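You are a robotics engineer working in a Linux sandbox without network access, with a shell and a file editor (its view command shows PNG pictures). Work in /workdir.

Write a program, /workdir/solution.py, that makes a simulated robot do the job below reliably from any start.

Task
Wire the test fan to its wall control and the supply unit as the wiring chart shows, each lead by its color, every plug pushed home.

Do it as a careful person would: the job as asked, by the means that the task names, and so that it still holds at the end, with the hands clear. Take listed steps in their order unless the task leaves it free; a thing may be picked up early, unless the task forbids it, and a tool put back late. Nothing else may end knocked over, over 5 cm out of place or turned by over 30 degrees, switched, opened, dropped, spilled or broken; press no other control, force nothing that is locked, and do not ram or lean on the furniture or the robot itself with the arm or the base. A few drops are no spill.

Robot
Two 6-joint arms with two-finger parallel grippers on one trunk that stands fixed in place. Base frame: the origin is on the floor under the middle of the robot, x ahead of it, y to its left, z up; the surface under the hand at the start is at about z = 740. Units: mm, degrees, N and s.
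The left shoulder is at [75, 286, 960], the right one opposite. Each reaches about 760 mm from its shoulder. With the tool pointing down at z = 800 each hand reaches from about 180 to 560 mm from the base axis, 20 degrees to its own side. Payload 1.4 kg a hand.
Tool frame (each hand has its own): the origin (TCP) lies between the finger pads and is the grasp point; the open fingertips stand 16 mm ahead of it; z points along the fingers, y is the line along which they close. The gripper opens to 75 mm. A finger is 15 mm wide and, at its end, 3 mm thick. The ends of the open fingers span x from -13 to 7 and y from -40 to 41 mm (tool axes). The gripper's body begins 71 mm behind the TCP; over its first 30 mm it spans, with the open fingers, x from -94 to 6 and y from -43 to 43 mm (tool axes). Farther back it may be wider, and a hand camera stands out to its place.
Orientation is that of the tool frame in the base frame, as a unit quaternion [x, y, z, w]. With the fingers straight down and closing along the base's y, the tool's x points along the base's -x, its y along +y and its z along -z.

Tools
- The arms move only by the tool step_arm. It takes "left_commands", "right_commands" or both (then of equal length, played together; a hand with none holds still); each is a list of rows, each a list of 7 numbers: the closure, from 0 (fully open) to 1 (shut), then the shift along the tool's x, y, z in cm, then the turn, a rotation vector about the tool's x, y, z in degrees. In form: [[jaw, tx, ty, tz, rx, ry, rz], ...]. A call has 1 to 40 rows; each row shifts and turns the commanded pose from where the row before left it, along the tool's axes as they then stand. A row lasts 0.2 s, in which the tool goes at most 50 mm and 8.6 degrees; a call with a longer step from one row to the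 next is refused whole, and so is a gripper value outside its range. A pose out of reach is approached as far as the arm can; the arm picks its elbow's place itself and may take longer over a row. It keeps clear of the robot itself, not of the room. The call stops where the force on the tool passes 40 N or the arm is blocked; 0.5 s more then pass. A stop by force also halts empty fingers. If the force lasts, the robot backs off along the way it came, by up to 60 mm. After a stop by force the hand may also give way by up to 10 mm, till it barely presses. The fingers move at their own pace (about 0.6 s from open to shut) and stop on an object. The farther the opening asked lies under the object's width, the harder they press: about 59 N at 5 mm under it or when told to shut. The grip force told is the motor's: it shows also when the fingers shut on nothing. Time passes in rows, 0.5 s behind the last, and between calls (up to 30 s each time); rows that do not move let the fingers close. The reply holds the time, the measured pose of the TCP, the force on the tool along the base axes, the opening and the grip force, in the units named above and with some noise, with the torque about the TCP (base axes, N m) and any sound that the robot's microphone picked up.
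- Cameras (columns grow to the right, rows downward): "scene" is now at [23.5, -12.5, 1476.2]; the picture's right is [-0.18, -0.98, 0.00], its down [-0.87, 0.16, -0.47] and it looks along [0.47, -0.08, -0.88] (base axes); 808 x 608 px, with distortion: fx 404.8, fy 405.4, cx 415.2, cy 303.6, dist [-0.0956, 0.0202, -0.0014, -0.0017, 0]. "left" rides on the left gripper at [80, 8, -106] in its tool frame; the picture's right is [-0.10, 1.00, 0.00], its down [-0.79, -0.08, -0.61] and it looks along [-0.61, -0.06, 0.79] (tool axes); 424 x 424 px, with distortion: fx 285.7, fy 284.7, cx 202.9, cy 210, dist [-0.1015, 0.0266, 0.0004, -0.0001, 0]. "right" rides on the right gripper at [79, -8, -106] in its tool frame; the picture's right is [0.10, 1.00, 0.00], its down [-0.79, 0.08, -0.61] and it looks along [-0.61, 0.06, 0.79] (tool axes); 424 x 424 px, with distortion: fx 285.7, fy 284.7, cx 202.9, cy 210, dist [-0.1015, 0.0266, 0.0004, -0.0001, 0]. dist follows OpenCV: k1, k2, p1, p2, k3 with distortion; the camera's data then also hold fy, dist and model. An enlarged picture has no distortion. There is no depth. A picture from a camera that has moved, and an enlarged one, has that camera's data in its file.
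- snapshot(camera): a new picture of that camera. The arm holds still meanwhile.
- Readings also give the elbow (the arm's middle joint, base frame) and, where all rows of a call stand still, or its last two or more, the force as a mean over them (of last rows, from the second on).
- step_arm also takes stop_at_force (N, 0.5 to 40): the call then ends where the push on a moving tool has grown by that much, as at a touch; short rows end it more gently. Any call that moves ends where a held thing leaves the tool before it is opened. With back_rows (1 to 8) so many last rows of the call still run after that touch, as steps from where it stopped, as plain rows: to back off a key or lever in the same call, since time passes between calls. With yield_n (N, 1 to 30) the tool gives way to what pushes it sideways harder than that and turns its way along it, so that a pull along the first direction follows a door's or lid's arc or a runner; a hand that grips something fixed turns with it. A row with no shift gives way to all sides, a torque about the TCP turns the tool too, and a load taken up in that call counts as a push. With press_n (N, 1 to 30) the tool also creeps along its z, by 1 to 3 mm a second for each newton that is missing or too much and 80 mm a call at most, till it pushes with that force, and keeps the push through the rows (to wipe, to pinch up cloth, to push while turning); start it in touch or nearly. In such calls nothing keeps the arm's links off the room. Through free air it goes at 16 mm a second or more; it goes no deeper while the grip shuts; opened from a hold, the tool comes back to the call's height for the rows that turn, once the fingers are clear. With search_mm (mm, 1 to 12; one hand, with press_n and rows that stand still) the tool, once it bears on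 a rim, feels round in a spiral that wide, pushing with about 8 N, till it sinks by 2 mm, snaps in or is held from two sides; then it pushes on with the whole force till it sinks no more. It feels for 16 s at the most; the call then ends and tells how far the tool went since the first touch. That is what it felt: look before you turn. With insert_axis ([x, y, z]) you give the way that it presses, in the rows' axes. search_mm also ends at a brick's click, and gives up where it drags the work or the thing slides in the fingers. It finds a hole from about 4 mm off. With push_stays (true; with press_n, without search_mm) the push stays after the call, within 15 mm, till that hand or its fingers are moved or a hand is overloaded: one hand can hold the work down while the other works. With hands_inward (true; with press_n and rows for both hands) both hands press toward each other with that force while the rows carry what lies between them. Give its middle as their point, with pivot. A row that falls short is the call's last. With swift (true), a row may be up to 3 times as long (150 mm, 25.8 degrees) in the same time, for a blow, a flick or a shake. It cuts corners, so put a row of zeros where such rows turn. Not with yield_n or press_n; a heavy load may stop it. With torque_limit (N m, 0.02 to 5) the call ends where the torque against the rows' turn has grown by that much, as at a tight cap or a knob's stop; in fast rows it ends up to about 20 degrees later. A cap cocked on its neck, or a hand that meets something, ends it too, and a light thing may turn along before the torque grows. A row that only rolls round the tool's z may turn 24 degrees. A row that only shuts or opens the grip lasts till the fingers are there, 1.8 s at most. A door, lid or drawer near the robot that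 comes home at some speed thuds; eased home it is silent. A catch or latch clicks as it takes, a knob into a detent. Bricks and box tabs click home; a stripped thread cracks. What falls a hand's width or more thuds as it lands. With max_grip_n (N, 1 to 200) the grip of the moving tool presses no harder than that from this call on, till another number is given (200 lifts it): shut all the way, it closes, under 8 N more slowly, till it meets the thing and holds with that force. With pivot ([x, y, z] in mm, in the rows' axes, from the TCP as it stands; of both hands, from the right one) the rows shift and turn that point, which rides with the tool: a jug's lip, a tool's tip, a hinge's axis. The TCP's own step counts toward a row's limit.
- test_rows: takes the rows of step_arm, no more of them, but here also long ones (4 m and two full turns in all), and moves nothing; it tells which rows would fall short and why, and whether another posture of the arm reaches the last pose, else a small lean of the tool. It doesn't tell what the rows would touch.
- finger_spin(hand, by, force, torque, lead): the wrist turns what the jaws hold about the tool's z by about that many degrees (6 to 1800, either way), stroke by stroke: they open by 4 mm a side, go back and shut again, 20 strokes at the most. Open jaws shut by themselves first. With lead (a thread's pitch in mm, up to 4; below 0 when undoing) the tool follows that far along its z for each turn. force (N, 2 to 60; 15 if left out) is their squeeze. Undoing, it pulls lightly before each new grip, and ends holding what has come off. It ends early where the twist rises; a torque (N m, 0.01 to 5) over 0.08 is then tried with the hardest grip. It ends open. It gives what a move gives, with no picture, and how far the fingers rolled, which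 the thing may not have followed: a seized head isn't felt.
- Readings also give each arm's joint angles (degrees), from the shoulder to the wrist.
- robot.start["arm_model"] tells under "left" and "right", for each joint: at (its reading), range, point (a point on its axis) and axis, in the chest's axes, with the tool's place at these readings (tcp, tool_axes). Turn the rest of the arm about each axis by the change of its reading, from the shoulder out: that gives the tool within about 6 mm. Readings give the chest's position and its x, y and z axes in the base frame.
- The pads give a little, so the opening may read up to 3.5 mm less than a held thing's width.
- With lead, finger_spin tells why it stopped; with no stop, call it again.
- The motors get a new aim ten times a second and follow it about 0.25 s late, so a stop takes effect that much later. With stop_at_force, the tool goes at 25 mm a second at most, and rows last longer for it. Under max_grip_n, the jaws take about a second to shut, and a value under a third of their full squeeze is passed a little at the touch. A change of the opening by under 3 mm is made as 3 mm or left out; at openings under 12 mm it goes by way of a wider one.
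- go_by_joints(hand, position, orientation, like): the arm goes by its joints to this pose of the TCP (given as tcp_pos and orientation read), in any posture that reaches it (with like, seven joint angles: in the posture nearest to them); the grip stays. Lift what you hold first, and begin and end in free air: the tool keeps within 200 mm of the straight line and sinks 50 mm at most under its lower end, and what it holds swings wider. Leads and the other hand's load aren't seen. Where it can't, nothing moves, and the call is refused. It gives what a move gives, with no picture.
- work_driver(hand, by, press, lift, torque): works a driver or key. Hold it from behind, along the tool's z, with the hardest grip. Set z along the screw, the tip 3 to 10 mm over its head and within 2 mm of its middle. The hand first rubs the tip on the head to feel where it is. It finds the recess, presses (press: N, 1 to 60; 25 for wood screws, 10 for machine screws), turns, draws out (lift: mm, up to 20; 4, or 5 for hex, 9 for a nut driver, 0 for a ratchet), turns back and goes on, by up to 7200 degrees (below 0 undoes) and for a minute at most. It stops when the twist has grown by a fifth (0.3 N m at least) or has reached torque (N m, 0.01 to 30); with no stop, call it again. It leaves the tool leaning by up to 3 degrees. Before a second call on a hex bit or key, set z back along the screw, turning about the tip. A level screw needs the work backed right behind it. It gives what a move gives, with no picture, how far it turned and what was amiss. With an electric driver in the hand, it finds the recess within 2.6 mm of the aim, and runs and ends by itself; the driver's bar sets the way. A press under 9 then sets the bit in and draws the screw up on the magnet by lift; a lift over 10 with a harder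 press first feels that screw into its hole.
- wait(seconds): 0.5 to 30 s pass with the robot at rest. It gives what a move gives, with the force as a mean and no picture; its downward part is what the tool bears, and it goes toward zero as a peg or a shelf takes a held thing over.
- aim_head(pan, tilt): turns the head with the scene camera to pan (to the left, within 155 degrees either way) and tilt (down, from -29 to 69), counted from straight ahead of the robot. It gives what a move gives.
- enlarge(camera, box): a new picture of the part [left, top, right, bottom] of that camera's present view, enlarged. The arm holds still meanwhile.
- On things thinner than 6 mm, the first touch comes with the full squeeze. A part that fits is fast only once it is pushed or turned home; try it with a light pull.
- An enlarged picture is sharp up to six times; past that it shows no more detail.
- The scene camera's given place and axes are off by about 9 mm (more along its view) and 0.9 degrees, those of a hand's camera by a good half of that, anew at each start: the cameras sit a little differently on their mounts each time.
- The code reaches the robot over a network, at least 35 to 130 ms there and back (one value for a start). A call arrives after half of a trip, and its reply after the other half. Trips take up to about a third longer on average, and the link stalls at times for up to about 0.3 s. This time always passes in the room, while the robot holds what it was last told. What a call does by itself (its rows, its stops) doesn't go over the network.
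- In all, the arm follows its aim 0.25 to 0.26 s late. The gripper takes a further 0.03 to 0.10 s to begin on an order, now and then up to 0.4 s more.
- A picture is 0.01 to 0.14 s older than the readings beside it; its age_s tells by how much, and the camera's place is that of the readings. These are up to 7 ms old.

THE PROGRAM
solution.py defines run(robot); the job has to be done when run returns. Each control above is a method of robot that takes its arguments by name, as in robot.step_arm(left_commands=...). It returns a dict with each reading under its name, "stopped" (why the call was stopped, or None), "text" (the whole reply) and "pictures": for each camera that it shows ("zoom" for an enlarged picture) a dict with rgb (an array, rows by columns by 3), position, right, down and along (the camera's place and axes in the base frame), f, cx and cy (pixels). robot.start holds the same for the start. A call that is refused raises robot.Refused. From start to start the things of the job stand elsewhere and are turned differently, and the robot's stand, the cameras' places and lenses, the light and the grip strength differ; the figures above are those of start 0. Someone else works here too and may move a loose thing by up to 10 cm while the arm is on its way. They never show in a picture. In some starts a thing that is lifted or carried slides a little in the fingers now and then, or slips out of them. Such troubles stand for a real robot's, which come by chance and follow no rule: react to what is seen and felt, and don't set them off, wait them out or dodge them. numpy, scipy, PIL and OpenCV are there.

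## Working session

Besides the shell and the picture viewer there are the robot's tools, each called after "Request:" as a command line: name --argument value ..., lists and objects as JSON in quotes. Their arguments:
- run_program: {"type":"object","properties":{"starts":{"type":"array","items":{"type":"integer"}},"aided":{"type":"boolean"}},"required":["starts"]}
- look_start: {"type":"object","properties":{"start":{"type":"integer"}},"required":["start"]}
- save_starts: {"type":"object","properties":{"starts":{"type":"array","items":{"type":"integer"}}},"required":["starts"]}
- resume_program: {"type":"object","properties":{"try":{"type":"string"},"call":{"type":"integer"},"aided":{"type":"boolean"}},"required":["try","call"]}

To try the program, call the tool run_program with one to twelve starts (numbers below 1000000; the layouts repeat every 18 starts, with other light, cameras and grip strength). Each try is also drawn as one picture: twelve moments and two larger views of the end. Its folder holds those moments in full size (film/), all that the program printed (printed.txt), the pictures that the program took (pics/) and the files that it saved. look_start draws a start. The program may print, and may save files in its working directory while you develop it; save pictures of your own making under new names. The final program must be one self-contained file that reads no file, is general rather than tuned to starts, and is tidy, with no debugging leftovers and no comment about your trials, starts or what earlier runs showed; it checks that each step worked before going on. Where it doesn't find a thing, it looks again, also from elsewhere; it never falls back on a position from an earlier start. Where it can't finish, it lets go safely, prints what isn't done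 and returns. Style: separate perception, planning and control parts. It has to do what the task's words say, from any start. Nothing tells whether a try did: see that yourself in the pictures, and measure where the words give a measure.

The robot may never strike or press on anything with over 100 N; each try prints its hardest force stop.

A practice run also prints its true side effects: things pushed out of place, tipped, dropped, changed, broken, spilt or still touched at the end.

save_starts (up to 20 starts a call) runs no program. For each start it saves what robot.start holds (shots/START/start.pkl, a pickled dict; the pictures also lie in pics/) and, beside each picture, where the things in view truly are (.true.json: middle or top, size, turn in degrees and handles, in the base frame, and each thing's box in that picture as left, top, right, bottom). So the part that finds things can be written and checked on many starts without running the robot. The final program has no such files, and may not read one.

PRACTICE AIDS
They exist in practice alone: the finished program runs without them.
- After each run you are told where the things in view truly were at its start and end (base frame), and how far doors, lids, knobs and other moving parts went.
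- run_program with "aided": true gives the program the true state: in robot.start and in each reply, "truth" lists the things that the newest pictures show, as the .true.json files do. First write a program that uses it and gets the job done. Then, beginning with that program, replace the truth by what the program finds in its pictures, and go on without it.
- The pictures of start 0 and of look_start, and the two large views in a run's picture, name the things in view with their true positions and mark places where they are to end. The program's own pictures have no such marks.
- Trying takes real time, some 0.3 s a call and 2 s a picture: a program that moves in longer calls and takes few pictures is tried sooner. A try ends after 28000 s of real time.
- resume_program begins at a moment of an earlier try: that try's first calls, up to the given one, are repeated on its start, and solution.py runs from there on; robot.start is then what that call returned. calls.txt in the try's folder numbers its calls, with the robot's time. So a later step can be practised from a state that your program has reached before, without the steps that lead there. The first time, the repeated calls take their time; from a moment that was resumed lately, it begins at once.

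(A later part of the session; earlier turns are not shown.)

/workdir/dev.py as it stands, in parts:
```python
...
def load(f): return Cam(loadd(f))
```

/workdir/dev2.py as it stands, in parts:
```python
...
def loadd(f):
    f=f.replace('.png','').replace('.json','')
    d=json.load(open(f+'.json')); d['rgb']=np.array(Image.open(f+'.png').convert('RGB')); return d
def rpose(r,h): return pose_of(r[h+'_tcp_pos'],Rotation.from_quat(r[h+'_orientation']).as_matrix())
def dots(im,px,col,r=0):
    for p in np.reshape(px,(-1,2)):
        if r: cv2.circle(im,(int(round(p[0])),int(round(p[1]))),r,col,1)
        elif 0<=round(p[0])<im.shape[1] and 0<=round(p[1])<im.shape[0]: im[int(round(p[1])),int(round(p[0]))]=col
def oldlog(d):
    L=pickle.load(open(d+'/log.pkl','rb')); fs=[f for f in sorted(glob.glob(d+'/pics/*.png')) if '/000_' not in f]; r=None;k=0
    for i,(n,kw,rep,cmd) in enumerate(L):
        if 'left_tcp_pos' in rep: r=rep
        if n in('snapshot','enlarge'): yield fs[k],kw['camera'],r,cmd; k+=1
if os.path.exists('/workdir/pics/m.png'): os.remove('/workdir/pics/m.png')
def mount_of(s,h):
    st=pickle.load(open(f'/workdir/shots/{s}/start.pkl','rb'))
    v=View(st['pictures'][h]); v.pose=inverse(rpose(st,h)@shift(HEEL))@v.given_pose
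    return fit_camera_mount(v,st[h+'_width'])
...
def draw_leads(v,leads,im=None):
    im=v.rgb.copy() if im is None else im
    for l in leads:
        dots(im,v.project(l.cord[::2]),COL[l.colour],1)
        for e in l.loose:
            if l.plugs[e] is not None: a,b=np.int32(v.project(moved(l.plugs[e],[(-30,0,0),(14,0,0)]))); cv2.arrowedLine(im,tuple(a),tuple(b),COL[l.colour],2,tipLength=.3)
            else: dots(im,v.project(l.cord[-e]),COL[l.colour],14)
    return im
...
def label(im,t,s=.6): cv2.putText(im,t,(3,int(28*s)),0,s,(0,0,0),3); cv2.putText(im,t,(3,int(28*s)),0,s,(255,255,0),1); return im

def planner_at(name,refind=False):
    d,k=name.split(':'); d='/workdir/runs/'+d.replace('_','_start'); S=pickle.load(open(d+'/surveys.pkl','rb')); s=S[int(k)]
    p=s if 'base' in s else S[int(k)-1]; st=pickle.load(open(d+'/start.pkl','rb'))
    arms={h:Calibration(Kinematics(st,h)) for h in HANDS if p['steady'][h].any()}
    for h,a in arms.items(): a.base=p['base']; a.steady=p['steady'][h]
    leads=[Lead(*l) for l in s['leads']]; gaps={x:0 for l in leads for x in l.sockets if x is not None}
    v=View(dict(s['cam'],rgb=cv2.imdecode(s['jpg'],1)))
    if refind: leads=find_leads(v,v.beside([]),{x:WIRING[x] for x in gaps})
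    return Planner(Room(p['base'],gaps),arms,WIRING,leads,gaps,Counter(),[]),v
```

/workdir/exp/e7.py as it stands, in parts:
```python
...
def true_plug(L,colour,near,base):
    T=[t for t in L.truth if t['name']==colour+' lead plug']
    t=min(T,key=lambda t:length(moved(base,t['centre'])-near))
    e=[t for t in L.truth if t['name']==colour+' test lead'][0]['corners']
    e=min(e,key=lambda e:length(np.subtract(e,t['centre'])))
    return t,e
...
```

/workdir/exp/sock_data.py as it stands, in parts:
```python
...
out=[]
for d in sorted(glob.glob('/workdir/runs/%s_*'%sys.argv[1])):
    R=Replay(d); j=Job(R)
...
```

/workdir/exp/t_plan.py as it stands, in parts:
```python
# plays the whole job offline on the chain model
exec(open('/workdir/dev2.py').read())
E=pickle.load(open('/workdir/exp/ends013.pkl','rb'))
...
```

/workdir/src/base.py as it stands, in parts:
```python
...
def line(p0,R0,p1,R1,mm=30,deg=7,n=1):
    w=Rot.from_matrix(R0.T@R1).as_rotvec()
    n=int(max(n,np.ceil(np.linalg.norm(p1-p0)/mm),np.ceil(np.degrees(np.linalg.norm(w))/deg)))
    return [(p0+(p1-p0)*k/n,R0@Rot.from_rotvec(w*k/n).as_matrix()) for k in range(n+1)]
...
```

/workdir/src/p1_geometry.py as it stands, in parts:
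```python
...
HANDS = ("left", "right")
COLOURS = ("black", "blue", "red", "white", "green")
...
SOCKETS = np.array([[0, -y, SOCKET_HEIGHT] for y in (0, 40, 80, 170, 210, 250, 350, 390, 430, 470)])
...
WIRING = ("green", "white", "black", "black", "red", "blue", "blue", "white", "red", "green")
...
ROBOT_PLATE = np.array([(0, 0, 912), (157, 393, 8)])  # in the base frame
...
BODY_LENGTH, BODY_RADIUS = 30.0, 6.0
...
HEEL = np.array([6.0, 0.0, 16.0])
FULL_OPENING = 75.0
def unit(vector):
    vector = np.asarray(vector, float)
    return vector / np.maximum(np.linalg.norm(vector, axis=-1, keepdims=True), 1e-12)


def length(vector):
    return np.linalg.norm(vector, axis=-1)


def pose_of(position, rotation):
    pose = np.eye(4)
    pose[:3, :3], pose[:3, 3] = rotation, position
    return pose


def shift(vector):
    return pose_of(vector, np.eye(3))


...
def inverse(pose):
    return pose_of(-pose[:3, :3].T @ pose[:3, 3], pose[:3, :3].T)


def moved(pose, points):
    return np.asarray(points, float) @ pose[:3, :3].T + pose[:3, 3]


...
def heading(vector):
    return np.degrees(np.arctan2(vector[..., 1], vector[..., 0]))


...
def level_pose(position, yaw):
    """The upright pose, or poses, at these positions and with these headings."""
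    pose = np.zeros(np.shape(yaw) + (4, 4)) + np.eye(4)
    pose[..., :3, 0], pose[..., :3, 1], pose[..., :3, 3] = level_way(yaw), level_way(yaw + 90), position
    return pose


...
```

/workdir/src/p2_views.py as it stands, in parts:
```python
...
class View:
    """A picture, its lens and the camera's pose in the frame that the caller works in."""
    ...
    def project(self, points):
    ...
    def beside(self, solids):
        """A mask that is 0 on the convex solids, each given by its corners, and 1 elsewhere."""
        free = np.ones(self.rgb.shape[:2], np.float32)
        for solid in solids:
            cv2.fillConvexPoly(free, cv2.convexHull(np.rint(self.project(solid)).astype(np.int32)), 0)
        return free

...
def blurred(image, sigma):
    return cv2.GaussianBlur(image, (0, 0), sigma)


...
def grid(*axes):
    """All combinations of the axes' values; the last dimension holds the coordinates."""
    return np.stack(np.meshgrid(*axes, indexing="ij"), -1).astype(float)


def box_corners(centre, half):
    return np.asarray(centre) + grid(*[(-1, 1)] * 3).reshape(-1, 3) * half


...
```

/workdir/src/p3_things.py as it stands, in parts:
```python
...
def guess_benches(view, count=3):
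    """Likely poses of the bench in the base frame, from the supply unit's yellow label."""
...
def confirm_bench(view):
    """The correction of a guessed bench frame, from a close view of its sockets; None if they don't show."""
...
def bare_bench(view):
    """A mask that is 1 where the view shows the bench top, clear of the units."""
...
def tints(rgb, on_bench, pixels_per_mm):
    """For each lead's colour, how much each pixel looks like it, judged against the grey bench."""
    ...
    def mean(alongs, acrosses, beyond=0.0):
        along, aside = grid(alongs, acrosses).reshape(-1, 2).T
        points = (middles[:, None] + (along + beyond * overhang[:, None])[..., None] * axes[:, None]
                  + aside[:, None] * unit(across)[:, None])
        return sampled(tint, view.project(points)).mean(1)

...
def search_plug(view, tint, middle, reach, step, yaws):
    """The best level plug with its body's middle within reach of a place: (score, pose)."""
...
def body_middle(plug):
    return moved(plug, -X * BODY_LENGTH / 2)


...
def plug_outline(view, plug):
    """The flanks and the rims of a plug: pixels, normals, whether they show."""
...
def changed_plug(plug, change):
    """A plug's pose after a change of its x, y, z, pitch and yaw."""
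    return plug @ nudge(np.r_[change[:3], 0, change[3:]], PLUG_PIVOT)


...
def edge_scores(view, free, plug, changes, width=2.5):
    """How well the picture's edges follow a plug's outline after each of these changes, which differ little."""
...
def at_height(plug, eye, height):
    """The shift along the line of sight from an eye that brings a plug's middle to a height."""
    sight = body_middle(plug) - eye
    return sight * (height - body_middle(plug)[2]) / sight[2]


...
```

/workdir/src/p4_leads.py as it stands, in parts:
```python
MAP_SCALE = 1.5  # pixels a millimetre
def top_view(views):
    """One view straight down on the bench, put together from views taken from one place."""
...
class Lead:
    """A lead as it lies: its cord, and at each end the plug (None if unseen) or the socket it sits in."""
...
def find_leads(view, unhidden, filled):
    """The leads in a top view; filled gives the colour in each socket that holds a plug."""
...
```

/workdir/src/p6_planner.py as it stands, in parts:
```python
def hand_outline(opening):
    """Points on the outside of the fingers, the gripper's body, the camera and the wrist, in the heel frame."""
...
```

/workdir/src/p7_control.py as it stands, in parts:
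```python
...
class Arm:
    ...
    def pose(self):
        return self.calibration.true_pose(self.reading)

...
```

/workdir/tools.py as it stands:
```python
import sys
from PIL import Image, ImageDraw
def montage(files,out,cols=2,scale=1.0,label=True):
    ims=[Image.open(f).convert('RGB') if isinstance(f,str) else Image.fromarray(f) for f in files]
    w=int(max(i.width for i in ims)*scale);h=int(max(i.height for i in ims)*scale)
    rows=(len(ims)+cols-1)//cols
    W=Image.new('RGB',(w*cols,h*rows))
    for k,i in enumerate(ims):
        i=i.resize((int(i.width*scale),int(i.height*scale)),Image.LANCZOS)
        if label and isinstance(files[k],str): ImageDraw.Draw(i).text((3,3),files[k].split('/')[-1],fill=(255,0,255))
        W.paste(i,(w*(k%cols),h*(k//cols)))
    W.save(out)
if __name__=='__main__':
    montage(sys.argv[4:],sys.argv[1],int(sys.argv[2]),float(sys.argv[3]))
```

```bash
cd /workdir && mkdir -p surv && cat > exp/mk_surv.py <<'E'
# python3 exp/mk_surv.py RUN: lossless top views with true plugs -> surv/RUN_START_K.pkl
exec(open('/workdir/dev2.py').read())
for d in sorted(glob.glob('/workdir/runs/%s_*'%sys.argv[1])):
    L=pickle.load(open(d+'/log.pkl','rb')); S=pickle.load(open(d+'/surveys.pkl','rb')); st=pickle.load(open(d+'/start.pkl','rb'))
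    fs=[f for f in sorted(glob.glob(d+'/pics/*.png'),key=lambda f:int(os.path.basename(f).split('_')[0])) if '/000_' not in f]
    pic={}; 
    for i,(n,kw,rep,_) in enumerate(L):
        if n in('snapshot','enlarge') and rep is not None and len(pic)<len(fs): pic[i]=fs[len(pic)]
    i0=[i for i in pic if L[i][0]=='snapshot' and L[i][1]['camera']=='scene'][0]
    scene=View(loadd(pic[i0]))
    for k,g in enumerate(guess_benches(scene)):
        scene.pose=inverse(g)@scene.given_pose
        c=confirm_bench(View(loadd(pic[i0+1+k]),scene.pose))
        if c is not None: scene.pose=c@scene.pose; break
    base=S[0]['base']
    T=[r[2]['truth'] for r in L if r[2] and r[1].get('camera')=='scene' and 'truth' in r[2]][-1]
    P=np.array([t['centre'] for t in T if t['name'].endswith('plug') and t['centre'][2]>778])
    Q=moved(base,P); W=SOCKETS[[length(SOCKETS-q).argmin() for q in Q]]-12*X
    a,b=(Q-Q.mean(0))@(1,1j,0),(W-W.mean(0))@(1,1j,0); yaw=np.degrees(np.angle(np.sum(b*a.conj())))
    true=level_pose(W.mean(0),yaw)@shift(-Q.mean(0))@base; true[2,3]=-740
    for k,s in enumerate(S):
        n=s['n']
        if n-1 not in pic or length(s['cam']['position']-scene.pose[:3,3])>3: continue
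        v=top_view([View(loadd(pic[i]),scene.pose) for i in range(n-3,n)])
        r=[x[2] for x in L[:n] if x[2] and 'left_tcp_pos' in x[2]][-1]
        hands=[moved(base@rpose(r,h)@shift(HEEL),hand_outline(FULL_OPENING)) for h in HANDS]
        plate=moved(scene.pose@inverse(scene.given_pose),box_corners(*ROBOT_PLATE))
        T={(t['name'],tuple(t.get('centre',()))):t for i in range(n-3,n) for t in L[i][2]['truth']}.values()
        plugs=[]; filled={}
        for t in T:
            if t['name'].endswith('plug'):
                col=t['name'].split()[0]; c=moved(true,t['centre'])
                if any(p[0]==col and length(p[3]-c)<4 for p in plugs): continue
                j=length(SOCKETS-12*X-c).argmin()
                if length(SOCKETS[j]-12*X-c)<10: filled[j]=col; continue
                ends=[moved(true,u['corners'][e]) for u in T if u['name']==col+' test lead' for e in(0,-1)]
                if not ends: continue
                w=unit(c-min(ends,key=lambda e:abs(length(e-c)-24)))
                plugs.append((col,c+12*w,w,c))
        name=os.path.basename(d).replace('start','')+'_%02d'%k
        pickle.dump(dict(name=name,png=cv2.imencode('.png',v.rgb)[1],cam=s['cam'],hide=[plate,*hands],plugs=plugs,filled=filled),open('/workdir/surv/%s.pkl'%name,'wb'))
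    print(d,len(S),round(yaw,1),flush=True)
E
(python3 exp/mk_surv.py 015 & python3 exp/mk_surv.py 016; wait) 2>&1 | tail -30; ls surv | wc -l
```

```text
/workdir/runs/016_start1 17 0.3
/workdir/runs/015_start0 22 0.4
/workdir/runs/016_start11 16 -0.5
/workdir/runs/015_start1 17 0.2
/workdir/runs/016_start12 13 -1.2
/workdir/runs/015_start10 22 -0.4
/workdir/runs/016_start13 16 -0.3
/workdir/runs/015_start14 15 -0.2
/workdir/runs/016_start15 31 0.7
/workdir/runs/015_start16 22 0.3
/workdir/runs/016_start17 13 0.2
/workdir/runs/015_start3 22 0.4
/workdir/runs/016_start2 17 0.1
/workdir/runs/015_start4 22 -0.3
/workdir/runs/015_start7 18 -0.8
/workdir/runs/016_start4 35 -0.4
/workdir/runs/016_start5 19 1.0
/workdir/runs/016_start6 35 1.1
/workdir/runs/016_start8 14 0.8
/workdir/runs/016_start9 16 -0.8
401
```

```bash
cd /workdir && cat >> dev2.py <<'E'

def surv(name):
    s=pickle.load(open('/workdir/surv/%s.pkl'%name,'rb')); v=View(dict(s['cam'],rgb=cv2.imdecode(s['png'],1)))
    return s,v,v.beside(s['hide'])
def surv_names(pat='*'): return sorted(os.path.basename(f)[:-4] for f in glob.glob('/workdir/surv/%s.pkl'%pat))
def crop(v,p,im=None,r=45,k=2):
    im=v.rgb if im is None else im
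    return cv2.resize(cv2.getRectSubPix(im,(2*r,2*r),tuple(map(float,v.project(p)))),None,fx=k,fy=k,interpolation=cv2.INTER_CUBIC)
E
cat > exp/t_find.py <<'E'
# python3 exp/t_find.py PART(0/1) [step] [pattern]: finder against truth -> exp/find_PART.pkl
exec(open('/workdir/dev2.py').read())
cv2.setNumThreads(1)
part=int(sys.argv[1]); step=int(sys.argv[2]); out={}; t0=time.time()
names=surv_names(*sys.argv[3:])[::step][part::2]
for name in names:
    s,v,free=surv(name)
    out[name]=[(l.colour,l.cord,l.plugs,l.sockets) for l in find_leads(v,free,s['filled'])]
pickle.dump(out,open('/workdir/exp/find_%d.pkl'%part,'wb')); print('s each',(time.time()-t0)/len(names))
E
cat > exp/r_find.py <<'E'
# report of t_find; crops of misses -> pics/m.png
exec(open('/workdir/dev2.py').read())
R={**pickle.load(open('/workdir/exp/find_0.pkl','rb')),**pickle.load(open('/workdir/exp/find_1.pkl','rb'))}
C=Counter(); ims=[]; shown=[]; E=[]
for name in sorted(R):
    s=pickle.load(open('/workdir/surv/%s.pkl'%name,'rb')); leads=[Lead(*l) for l in R[name]]
    F=[(l.colour,p) for l in leads for p in l.plugs if p is not None]; bad=[]; used=set()
    for col,front,w,c in s['plugs']:
        if front[2]<-5: continue
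        m=[i for i,(k,p) in enumerate(F) if k==col and length((body_middle(p)-front+15*w)[:2])<14]; used|=set(m)
        kind='miss' if not m else 'ok' if F[m[0]][1][:3,0]@w>.93 else 'turned'
        C[col,kind]+=1
        if kind=='ok': E.append(moved(inverse(F[m[0]][1]),front)[:2])
        else: bad.append((col,kind,c))
    for i,(k,p) in enumerate(F):
        if i not in used: C[k,'false']+=1; bad.append((k,'false',body_middle(p)))
    for col,kind,c in bad:
        if not any(a==(name[:-3],col,kind) and length(b-c)<5 for a,b in shown):
            shown.append(((name[:-3],col,kind),c)); _,v,_=surv(name)
            ims.append(label(crop(v,c,draw_leads(v,[l for l in leads if l.colour==col]),55),'%s %s %s'%(name[1:],col[:3],kind[:1]),.5))
for col in COLOURS: print(col,{k:C[col,k] for k in('ok','miss','turned','false')})
print('err',np.mean(E,0),np.std(E,0),np.percentile(np.abs(E),99,axis=0),len(ims))
if ims: montage(ims[:64],'/workdir/pics/m.png',8,1)
E
export OMP_NUM_THREADS=1 OPENBLAS_NUM_THREADS=1; (python3 exp/t_find.py 0 2 & python3 exp/t_find.py 1 2; wait); python3 exp/r_find.py
```

```text
s each 3.578862178443682
s each 3.6783291244506837
black {'ok': 61, 'miss': 40, 'turned': 0, 'false': 1}
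blue {'ok': 130, 'miss': 14, 'turned': 8, 'false': 5}
red {'ok': 205, 'miss': 21, 'turned': 5, 'false': 14}
white {'ok': 248, 'miss': 37, 'turned': 8, 'false': 9}
green {'ok': 333, 'miss': 16, 'turned': 3, 'false': 13}
err [-0.59  0.27] [0.8  1.01] [2.59 3.33] 97
```

View /workdir/pics/m.png

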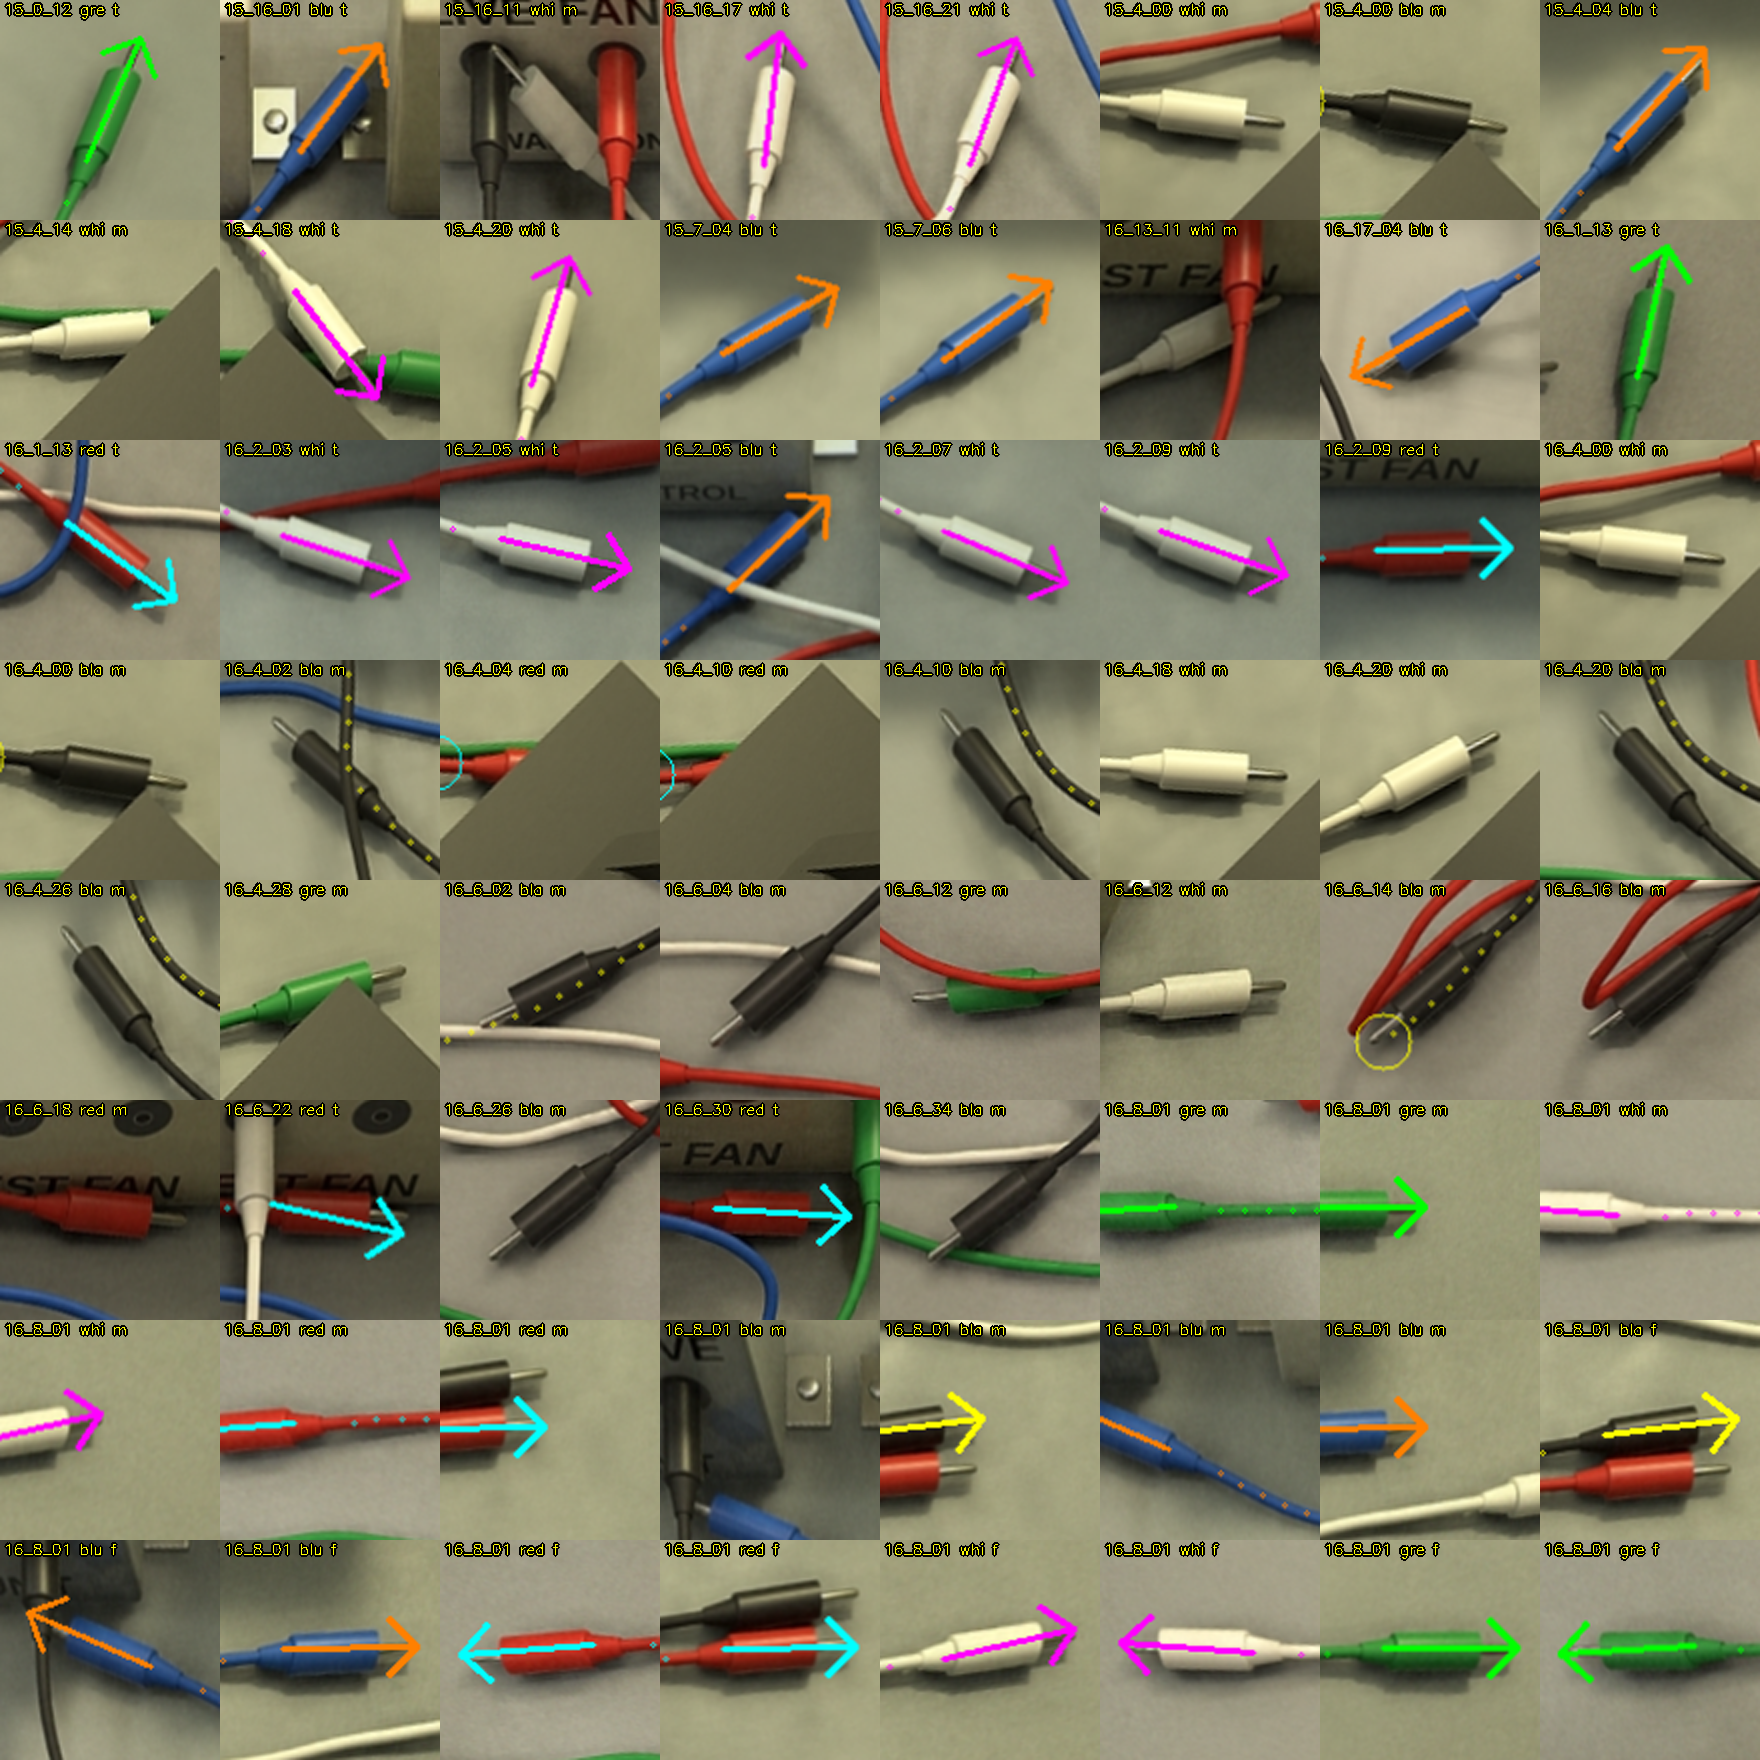

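```bash
cd /workdir && python3 - <<'E'
s=open('exp/mk_surv.py').read()
s=s.replace("""    Q=moved(base,P); W=SOCKETS[[length(SOCKETS-q).argmin() for q in Q]]-12*X""","""    N=[t['name'].split()[0] for t in T if t['name'].endswith('plug') and t['centre'][2]>778]
    Q=moved(base,P); W=SOCKETS[[(length(SOCKETS-q)+1e3*(np.array(WIRING)!=n)).argmin() for q,n in zip(Q,N)]]-12*X""")
s=s.replace("""                w=unit(c-min(ends,key=lambda e:abs(length(e-c)-24)))
""","""                w=c-min(ends,key=lambda e:abs(length(e-c)-24)); w=unit(w)*(abs(length(w)-24)<3)
""")
open('exp/mk_surv.py','w').write(s)
s=open('exp/r_find.py').read()
s=s.replace("@w>.93 else","@w>.93 or not w.any() else").replace("if kind=='ok': E.append(moved(inverse(F[m[0]][1]),front)[:2])","if kind=='ok': E.append(moved(inverse(F[m[0]][1]),c)[:2]+(12,0))")
open('exp/r_find.py','w').write(s)
E
export OMP_NUM_THREADS=1 OPENBLAS_NUM_THREADS=1; (python3 exp/mk_surv.py 015 & python3 exp/mk_surv.py 016; wait) >/dev/null 2>&1
cat > exp/v_tint.py <<'E'
exec(open('/workdir/dev2.py').read())
ims=[]
for name in sys.argv[1:]:
    s,v,free=surv(name); bare=bare_bench(v)*free*v.rgb.any(2); T=tints(v.rgb,bare>.5,MAP_SCALE)
    a=v.rgb.copy(); a[cv2.Canny(np.uint8(bare>.5)*255,50,100)>0]=(255,255,0)
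    b=np.uint8(np.clip(sum(T[c][...,None]*np.array(k) for c,k in dict(black=(255,255,0),white=(255,255,255),red=(255,0,0),green=(0,200,0),blue=(0,80,255)).items()),0,255))
    ims+=[a,b]
montage(ims,'/workdir/pics/m.png',2,.68)
E
python3 exp/v_tint.py 016_4_02 016_6_12 016_13_11 016_8_08
```

```text
(no output)
```

View /workdir/pics/m.png

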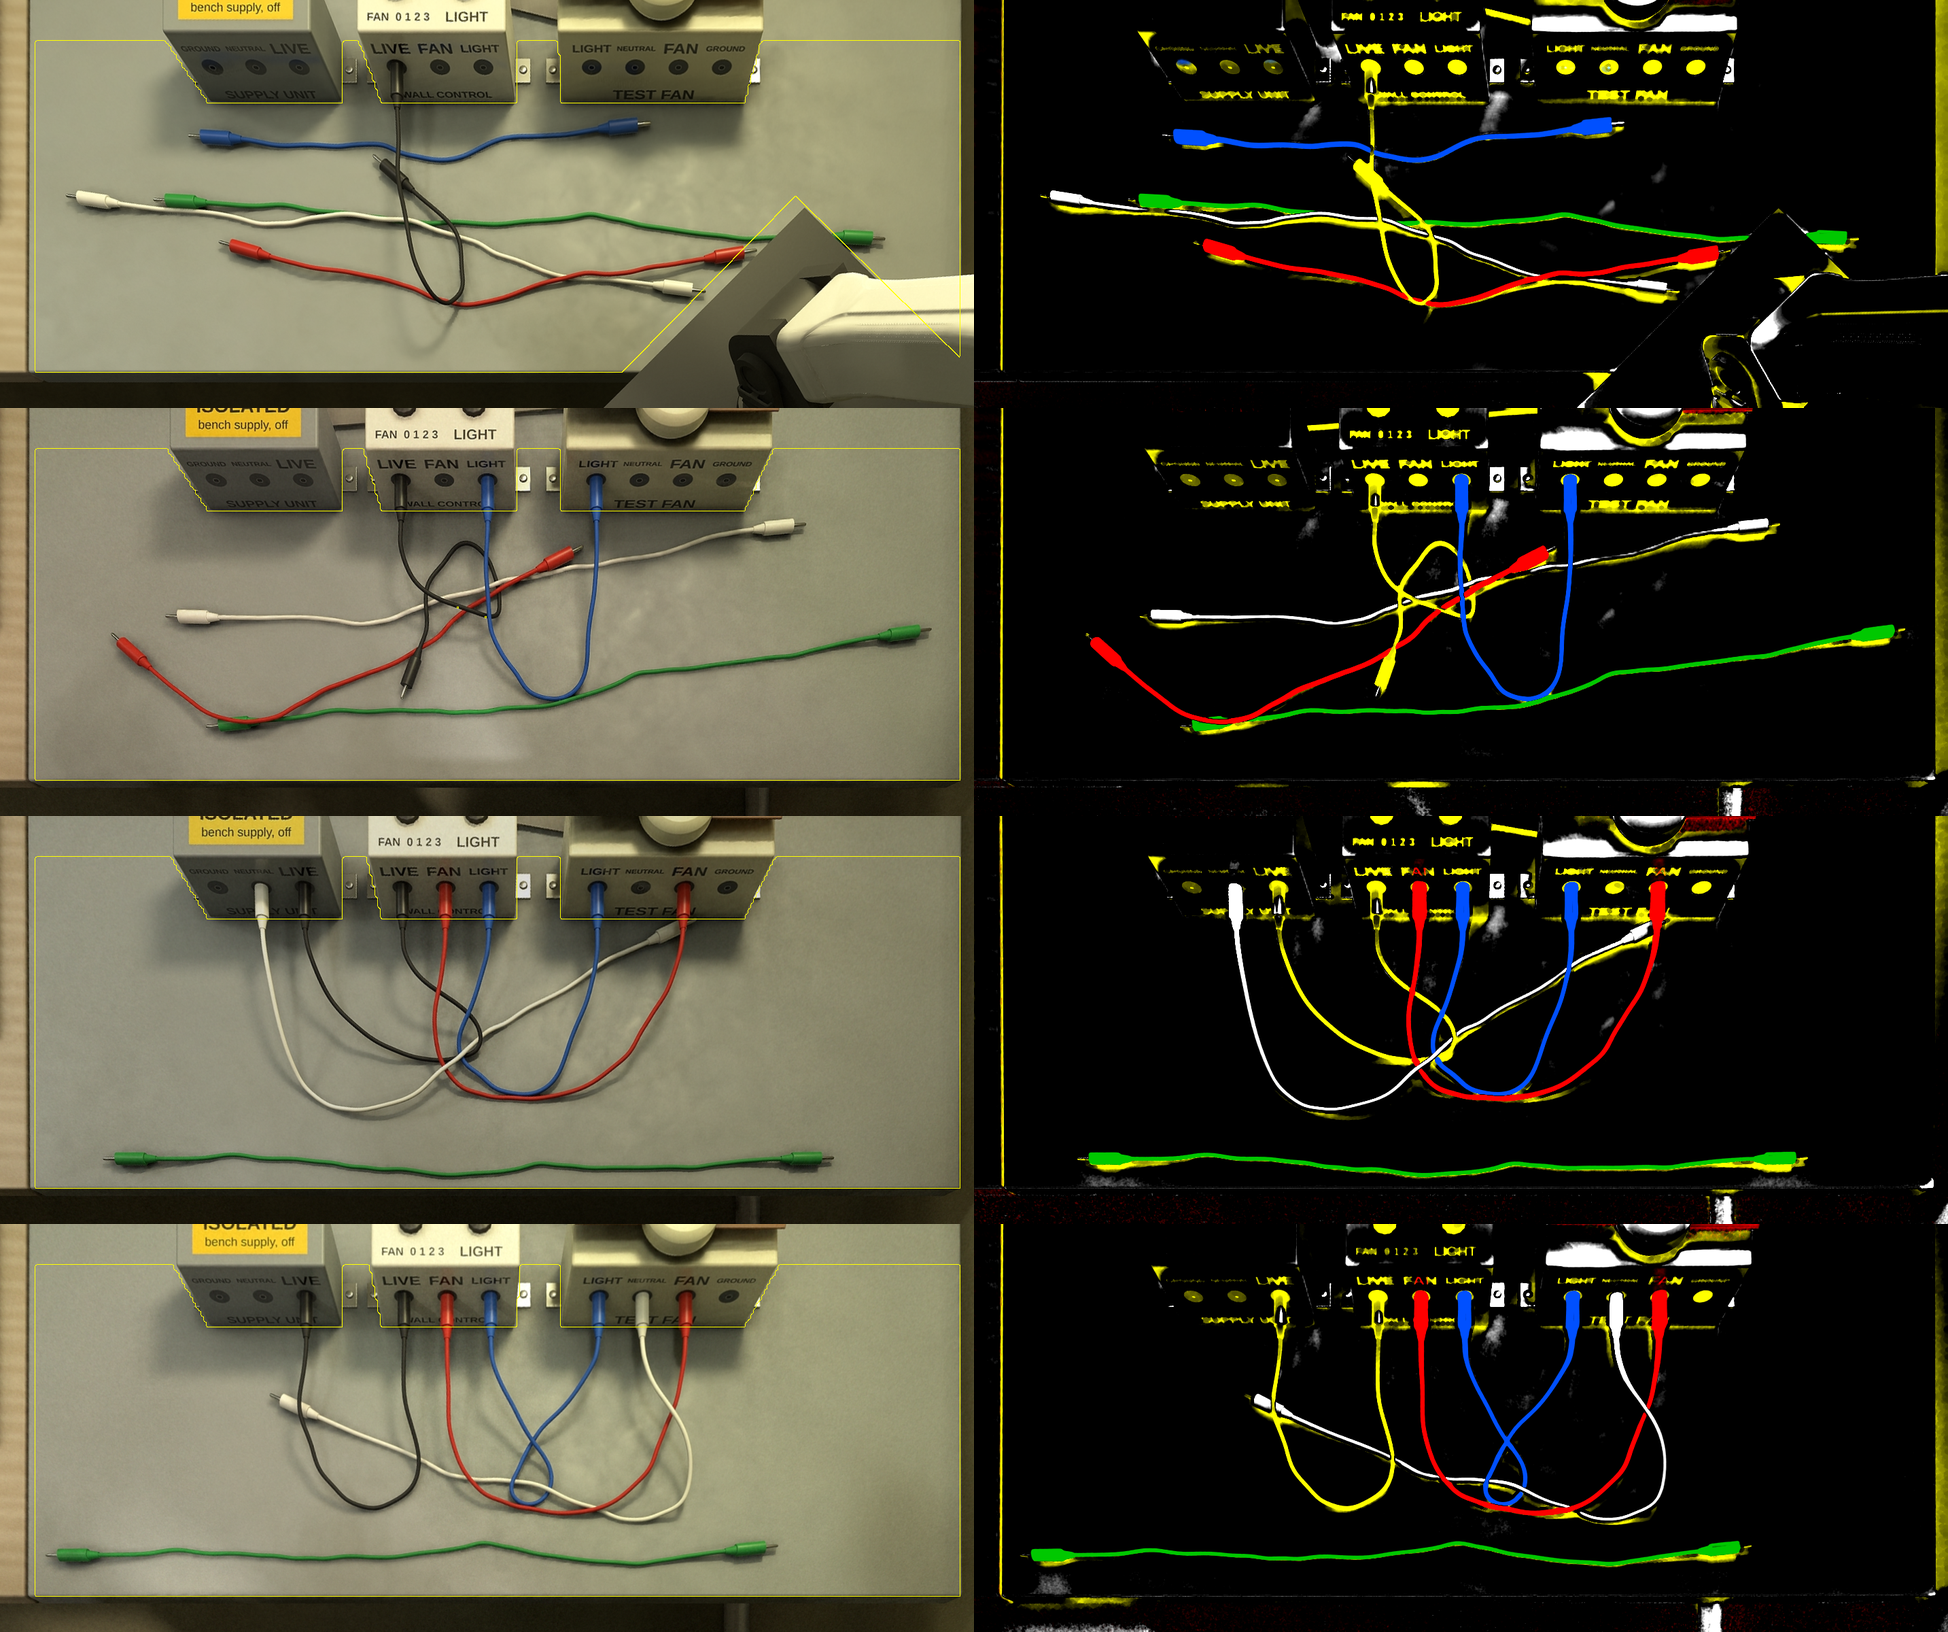

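```bash
cd /workdir && cat > exp/t_cand.py <<'E'
exec(open('/workdir/dev2.py').read())
cv2.setNumThreads(1)
part=int(sys.argv[1]); out=[]
changes = grid(np.arange(-9, 9.1), np.arange(-4.5, 4.6, 0.75), [0], [0], np.arange(-9, 10, 3)).reshape(-1, 5)
for name in surv_names()[::2][part::2]:
    s,view,free=surv(name); bare=bare_bench(view)*free*view.rgb.any(2); T=tints(view.rgb,bare>.5,MAP_SCALE); everywhere=view.beside([])
    for col in COLOURS:
        if list(s['filled'].values()).count(col)==2: continue
        tint=T[col]*bare; thickness=blurred(tint,4*MAP_SCALE); n=0
        while n<20 and thickness.max()>0.25:
            n+=1; th=thickness.max()
            pixel=cv2.minMaxLoc(thickness)[3]; cv2.circle(thickness,pixel,int(16*MAP_SCALE),0,-1)
            middle=view.at_height(pixel,BODY_RADIUS)[0]
            _,rough=search_plug(view,tint,middle,10,2.5,np.arange(0,360,10))
            for flip in(0,180):
                score,plug=search_plug(view,tint,body_middle(rough),4,1,heading(rough[:3,0])+flip+np.arange(-8,9,4))
                e=edge_scores(view,everywhere,plug,changes,1.5); plug=changed_plug(plug,changes[e.argmax()])
                out.append(dict(name=name,col=col,th=th,score=score,edge=e.max(),plug=plug,n=n))
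pickle.dump(out,open('/workdir/exp/cand_%d.pkl'%part,'wb'))
E
export OMP_NUM_THREADS=1 OPENBLAS_NUM_THREADS=1; time (python3 exp/t_cand.py 0 & python3 exp/t_cand.py 1; wait)
cat > exp/r_cand.py <<'E'
exec(open('/workdir/dev2.py').read())
C=pickle.load(open('/workdir/exp/cand_0.pkl','rb'))+pickle.load(open('/workdir/exp/cand_1.pkl','rb')); S={}
ims={c:np.full((500,600,3),255,np.uint8) for c in COLOURS}
for c in C:
    s=S.setdefault(c['name'],None) or pickle.load(open('/workdir/surv/%s.pkl'%c['name'],'rb')); S[c['name']]=s
    m=[(w,f) for k,f,w,cc in s['plugs'] if k==c['col'] and length((body_middle(c['plug'])-cc)[:2])<20]
    c['kind']='false' if not m else 'unk' if not m[0][0].any() else 'true' if m[0][0]@c['plug'][:3,0]>.95 and length((c['plug'][:3,3]-m[0][1])[:2])<7 else 'near'
    if c['kind']!='unk': cv2.circle(ims[c['col']],(int(c['score']*550+20),int(480-c['edge']*7)),2,dict(false=(255,0,0),true=(0,160,0),near=(150,150,255))[c['kind']],-1)
for c,im in ims.items():
    for e in range(0,70,10): cv2.line(im,(0,480-e*7),(600,480-e*7),(200,200,200))
    for x in range(11): cv2.line(im,(20+55*x,0),(20+55*x,500),(200,200,200))
    label(im,c)
montage(list(ims.values()),'/workdir/pics/m.png',3,1)
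E
python3 exp/r_cand.py
```

```text
real	4m24.270s
user	8m33.443s
sys	0m1.019s
```

View /workdir/pics/m.png

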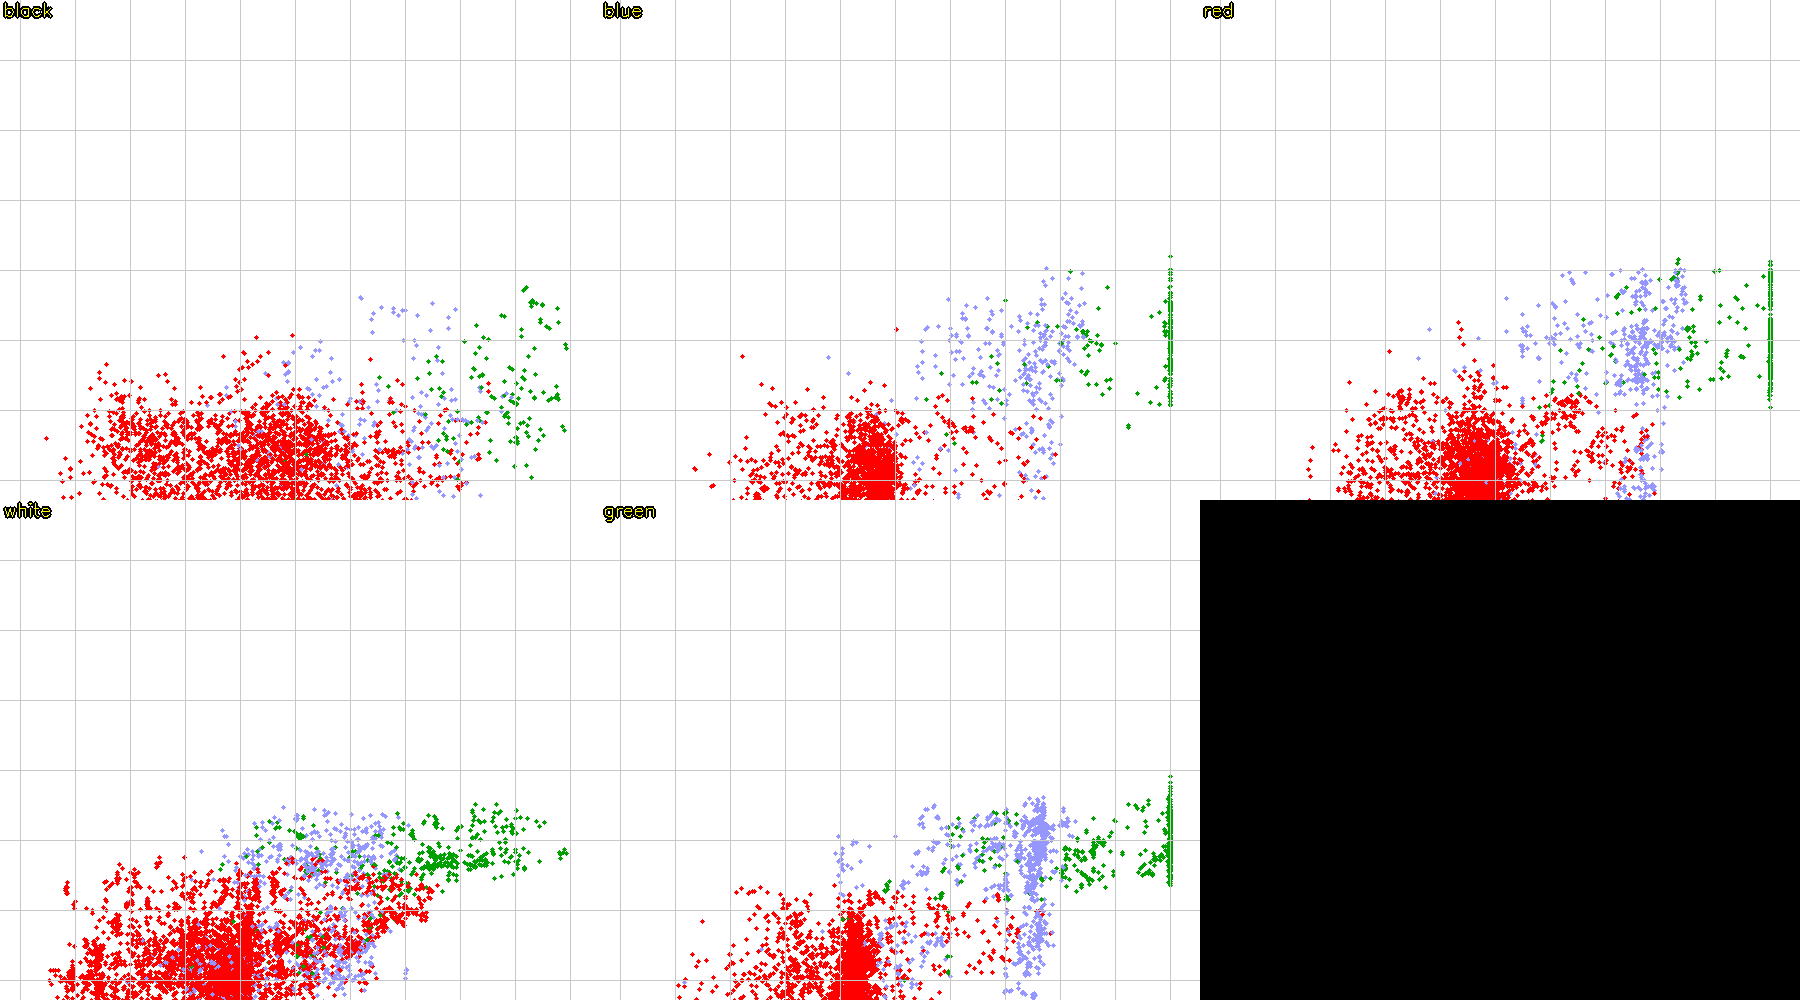

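```bash
cd /workdir && cat > exp/r_cand2.py <<'E'
exec(open('/workdir/exp/r_cand.py').read())
ims=[]
for col in('black','white','red'):
  for kind,sg in(('false',-1),('true',1)):
    shown=[]
    for c in sorted((c for c in C if c['col']==col and c['kind']==kind),key=lambda c:sg*(200*c['score']+6*c['edge'])):
        if kind=='true' and any(d['name']==c['name'] and d['col']==col and d['kind']=='true' and length((d['plug']-c['plug'])[:3,3])<15 and 200*d['score']+6*d['edge']>200*c['score']+6*c['edge'] for d in C): continue
        if any(a==c['name'][:-3] and length(b-body_middle(c['plug']))<15 for a,b in shown): continue
        shown.append((c['name'][:-3],body_middle(c['plug']))); _,v,_=surv(c['name']); im=v.rgb.copy()
        px,_,sh=plug_outline(v,c['plug']); dots(im,px[sh],(255,255,0))
        ims.append(label(crop(v,body_middle(c['plug']),im,55),'%s %.2f %.0f'%(c['name'][1:],c['score'],c['edge']),.5))
        if len(shown)==8: break
montage(ims,'/workdir/pics/m.png',8,1)
E
python3 exp/r_cand2.py
```

```text
(no output)
```

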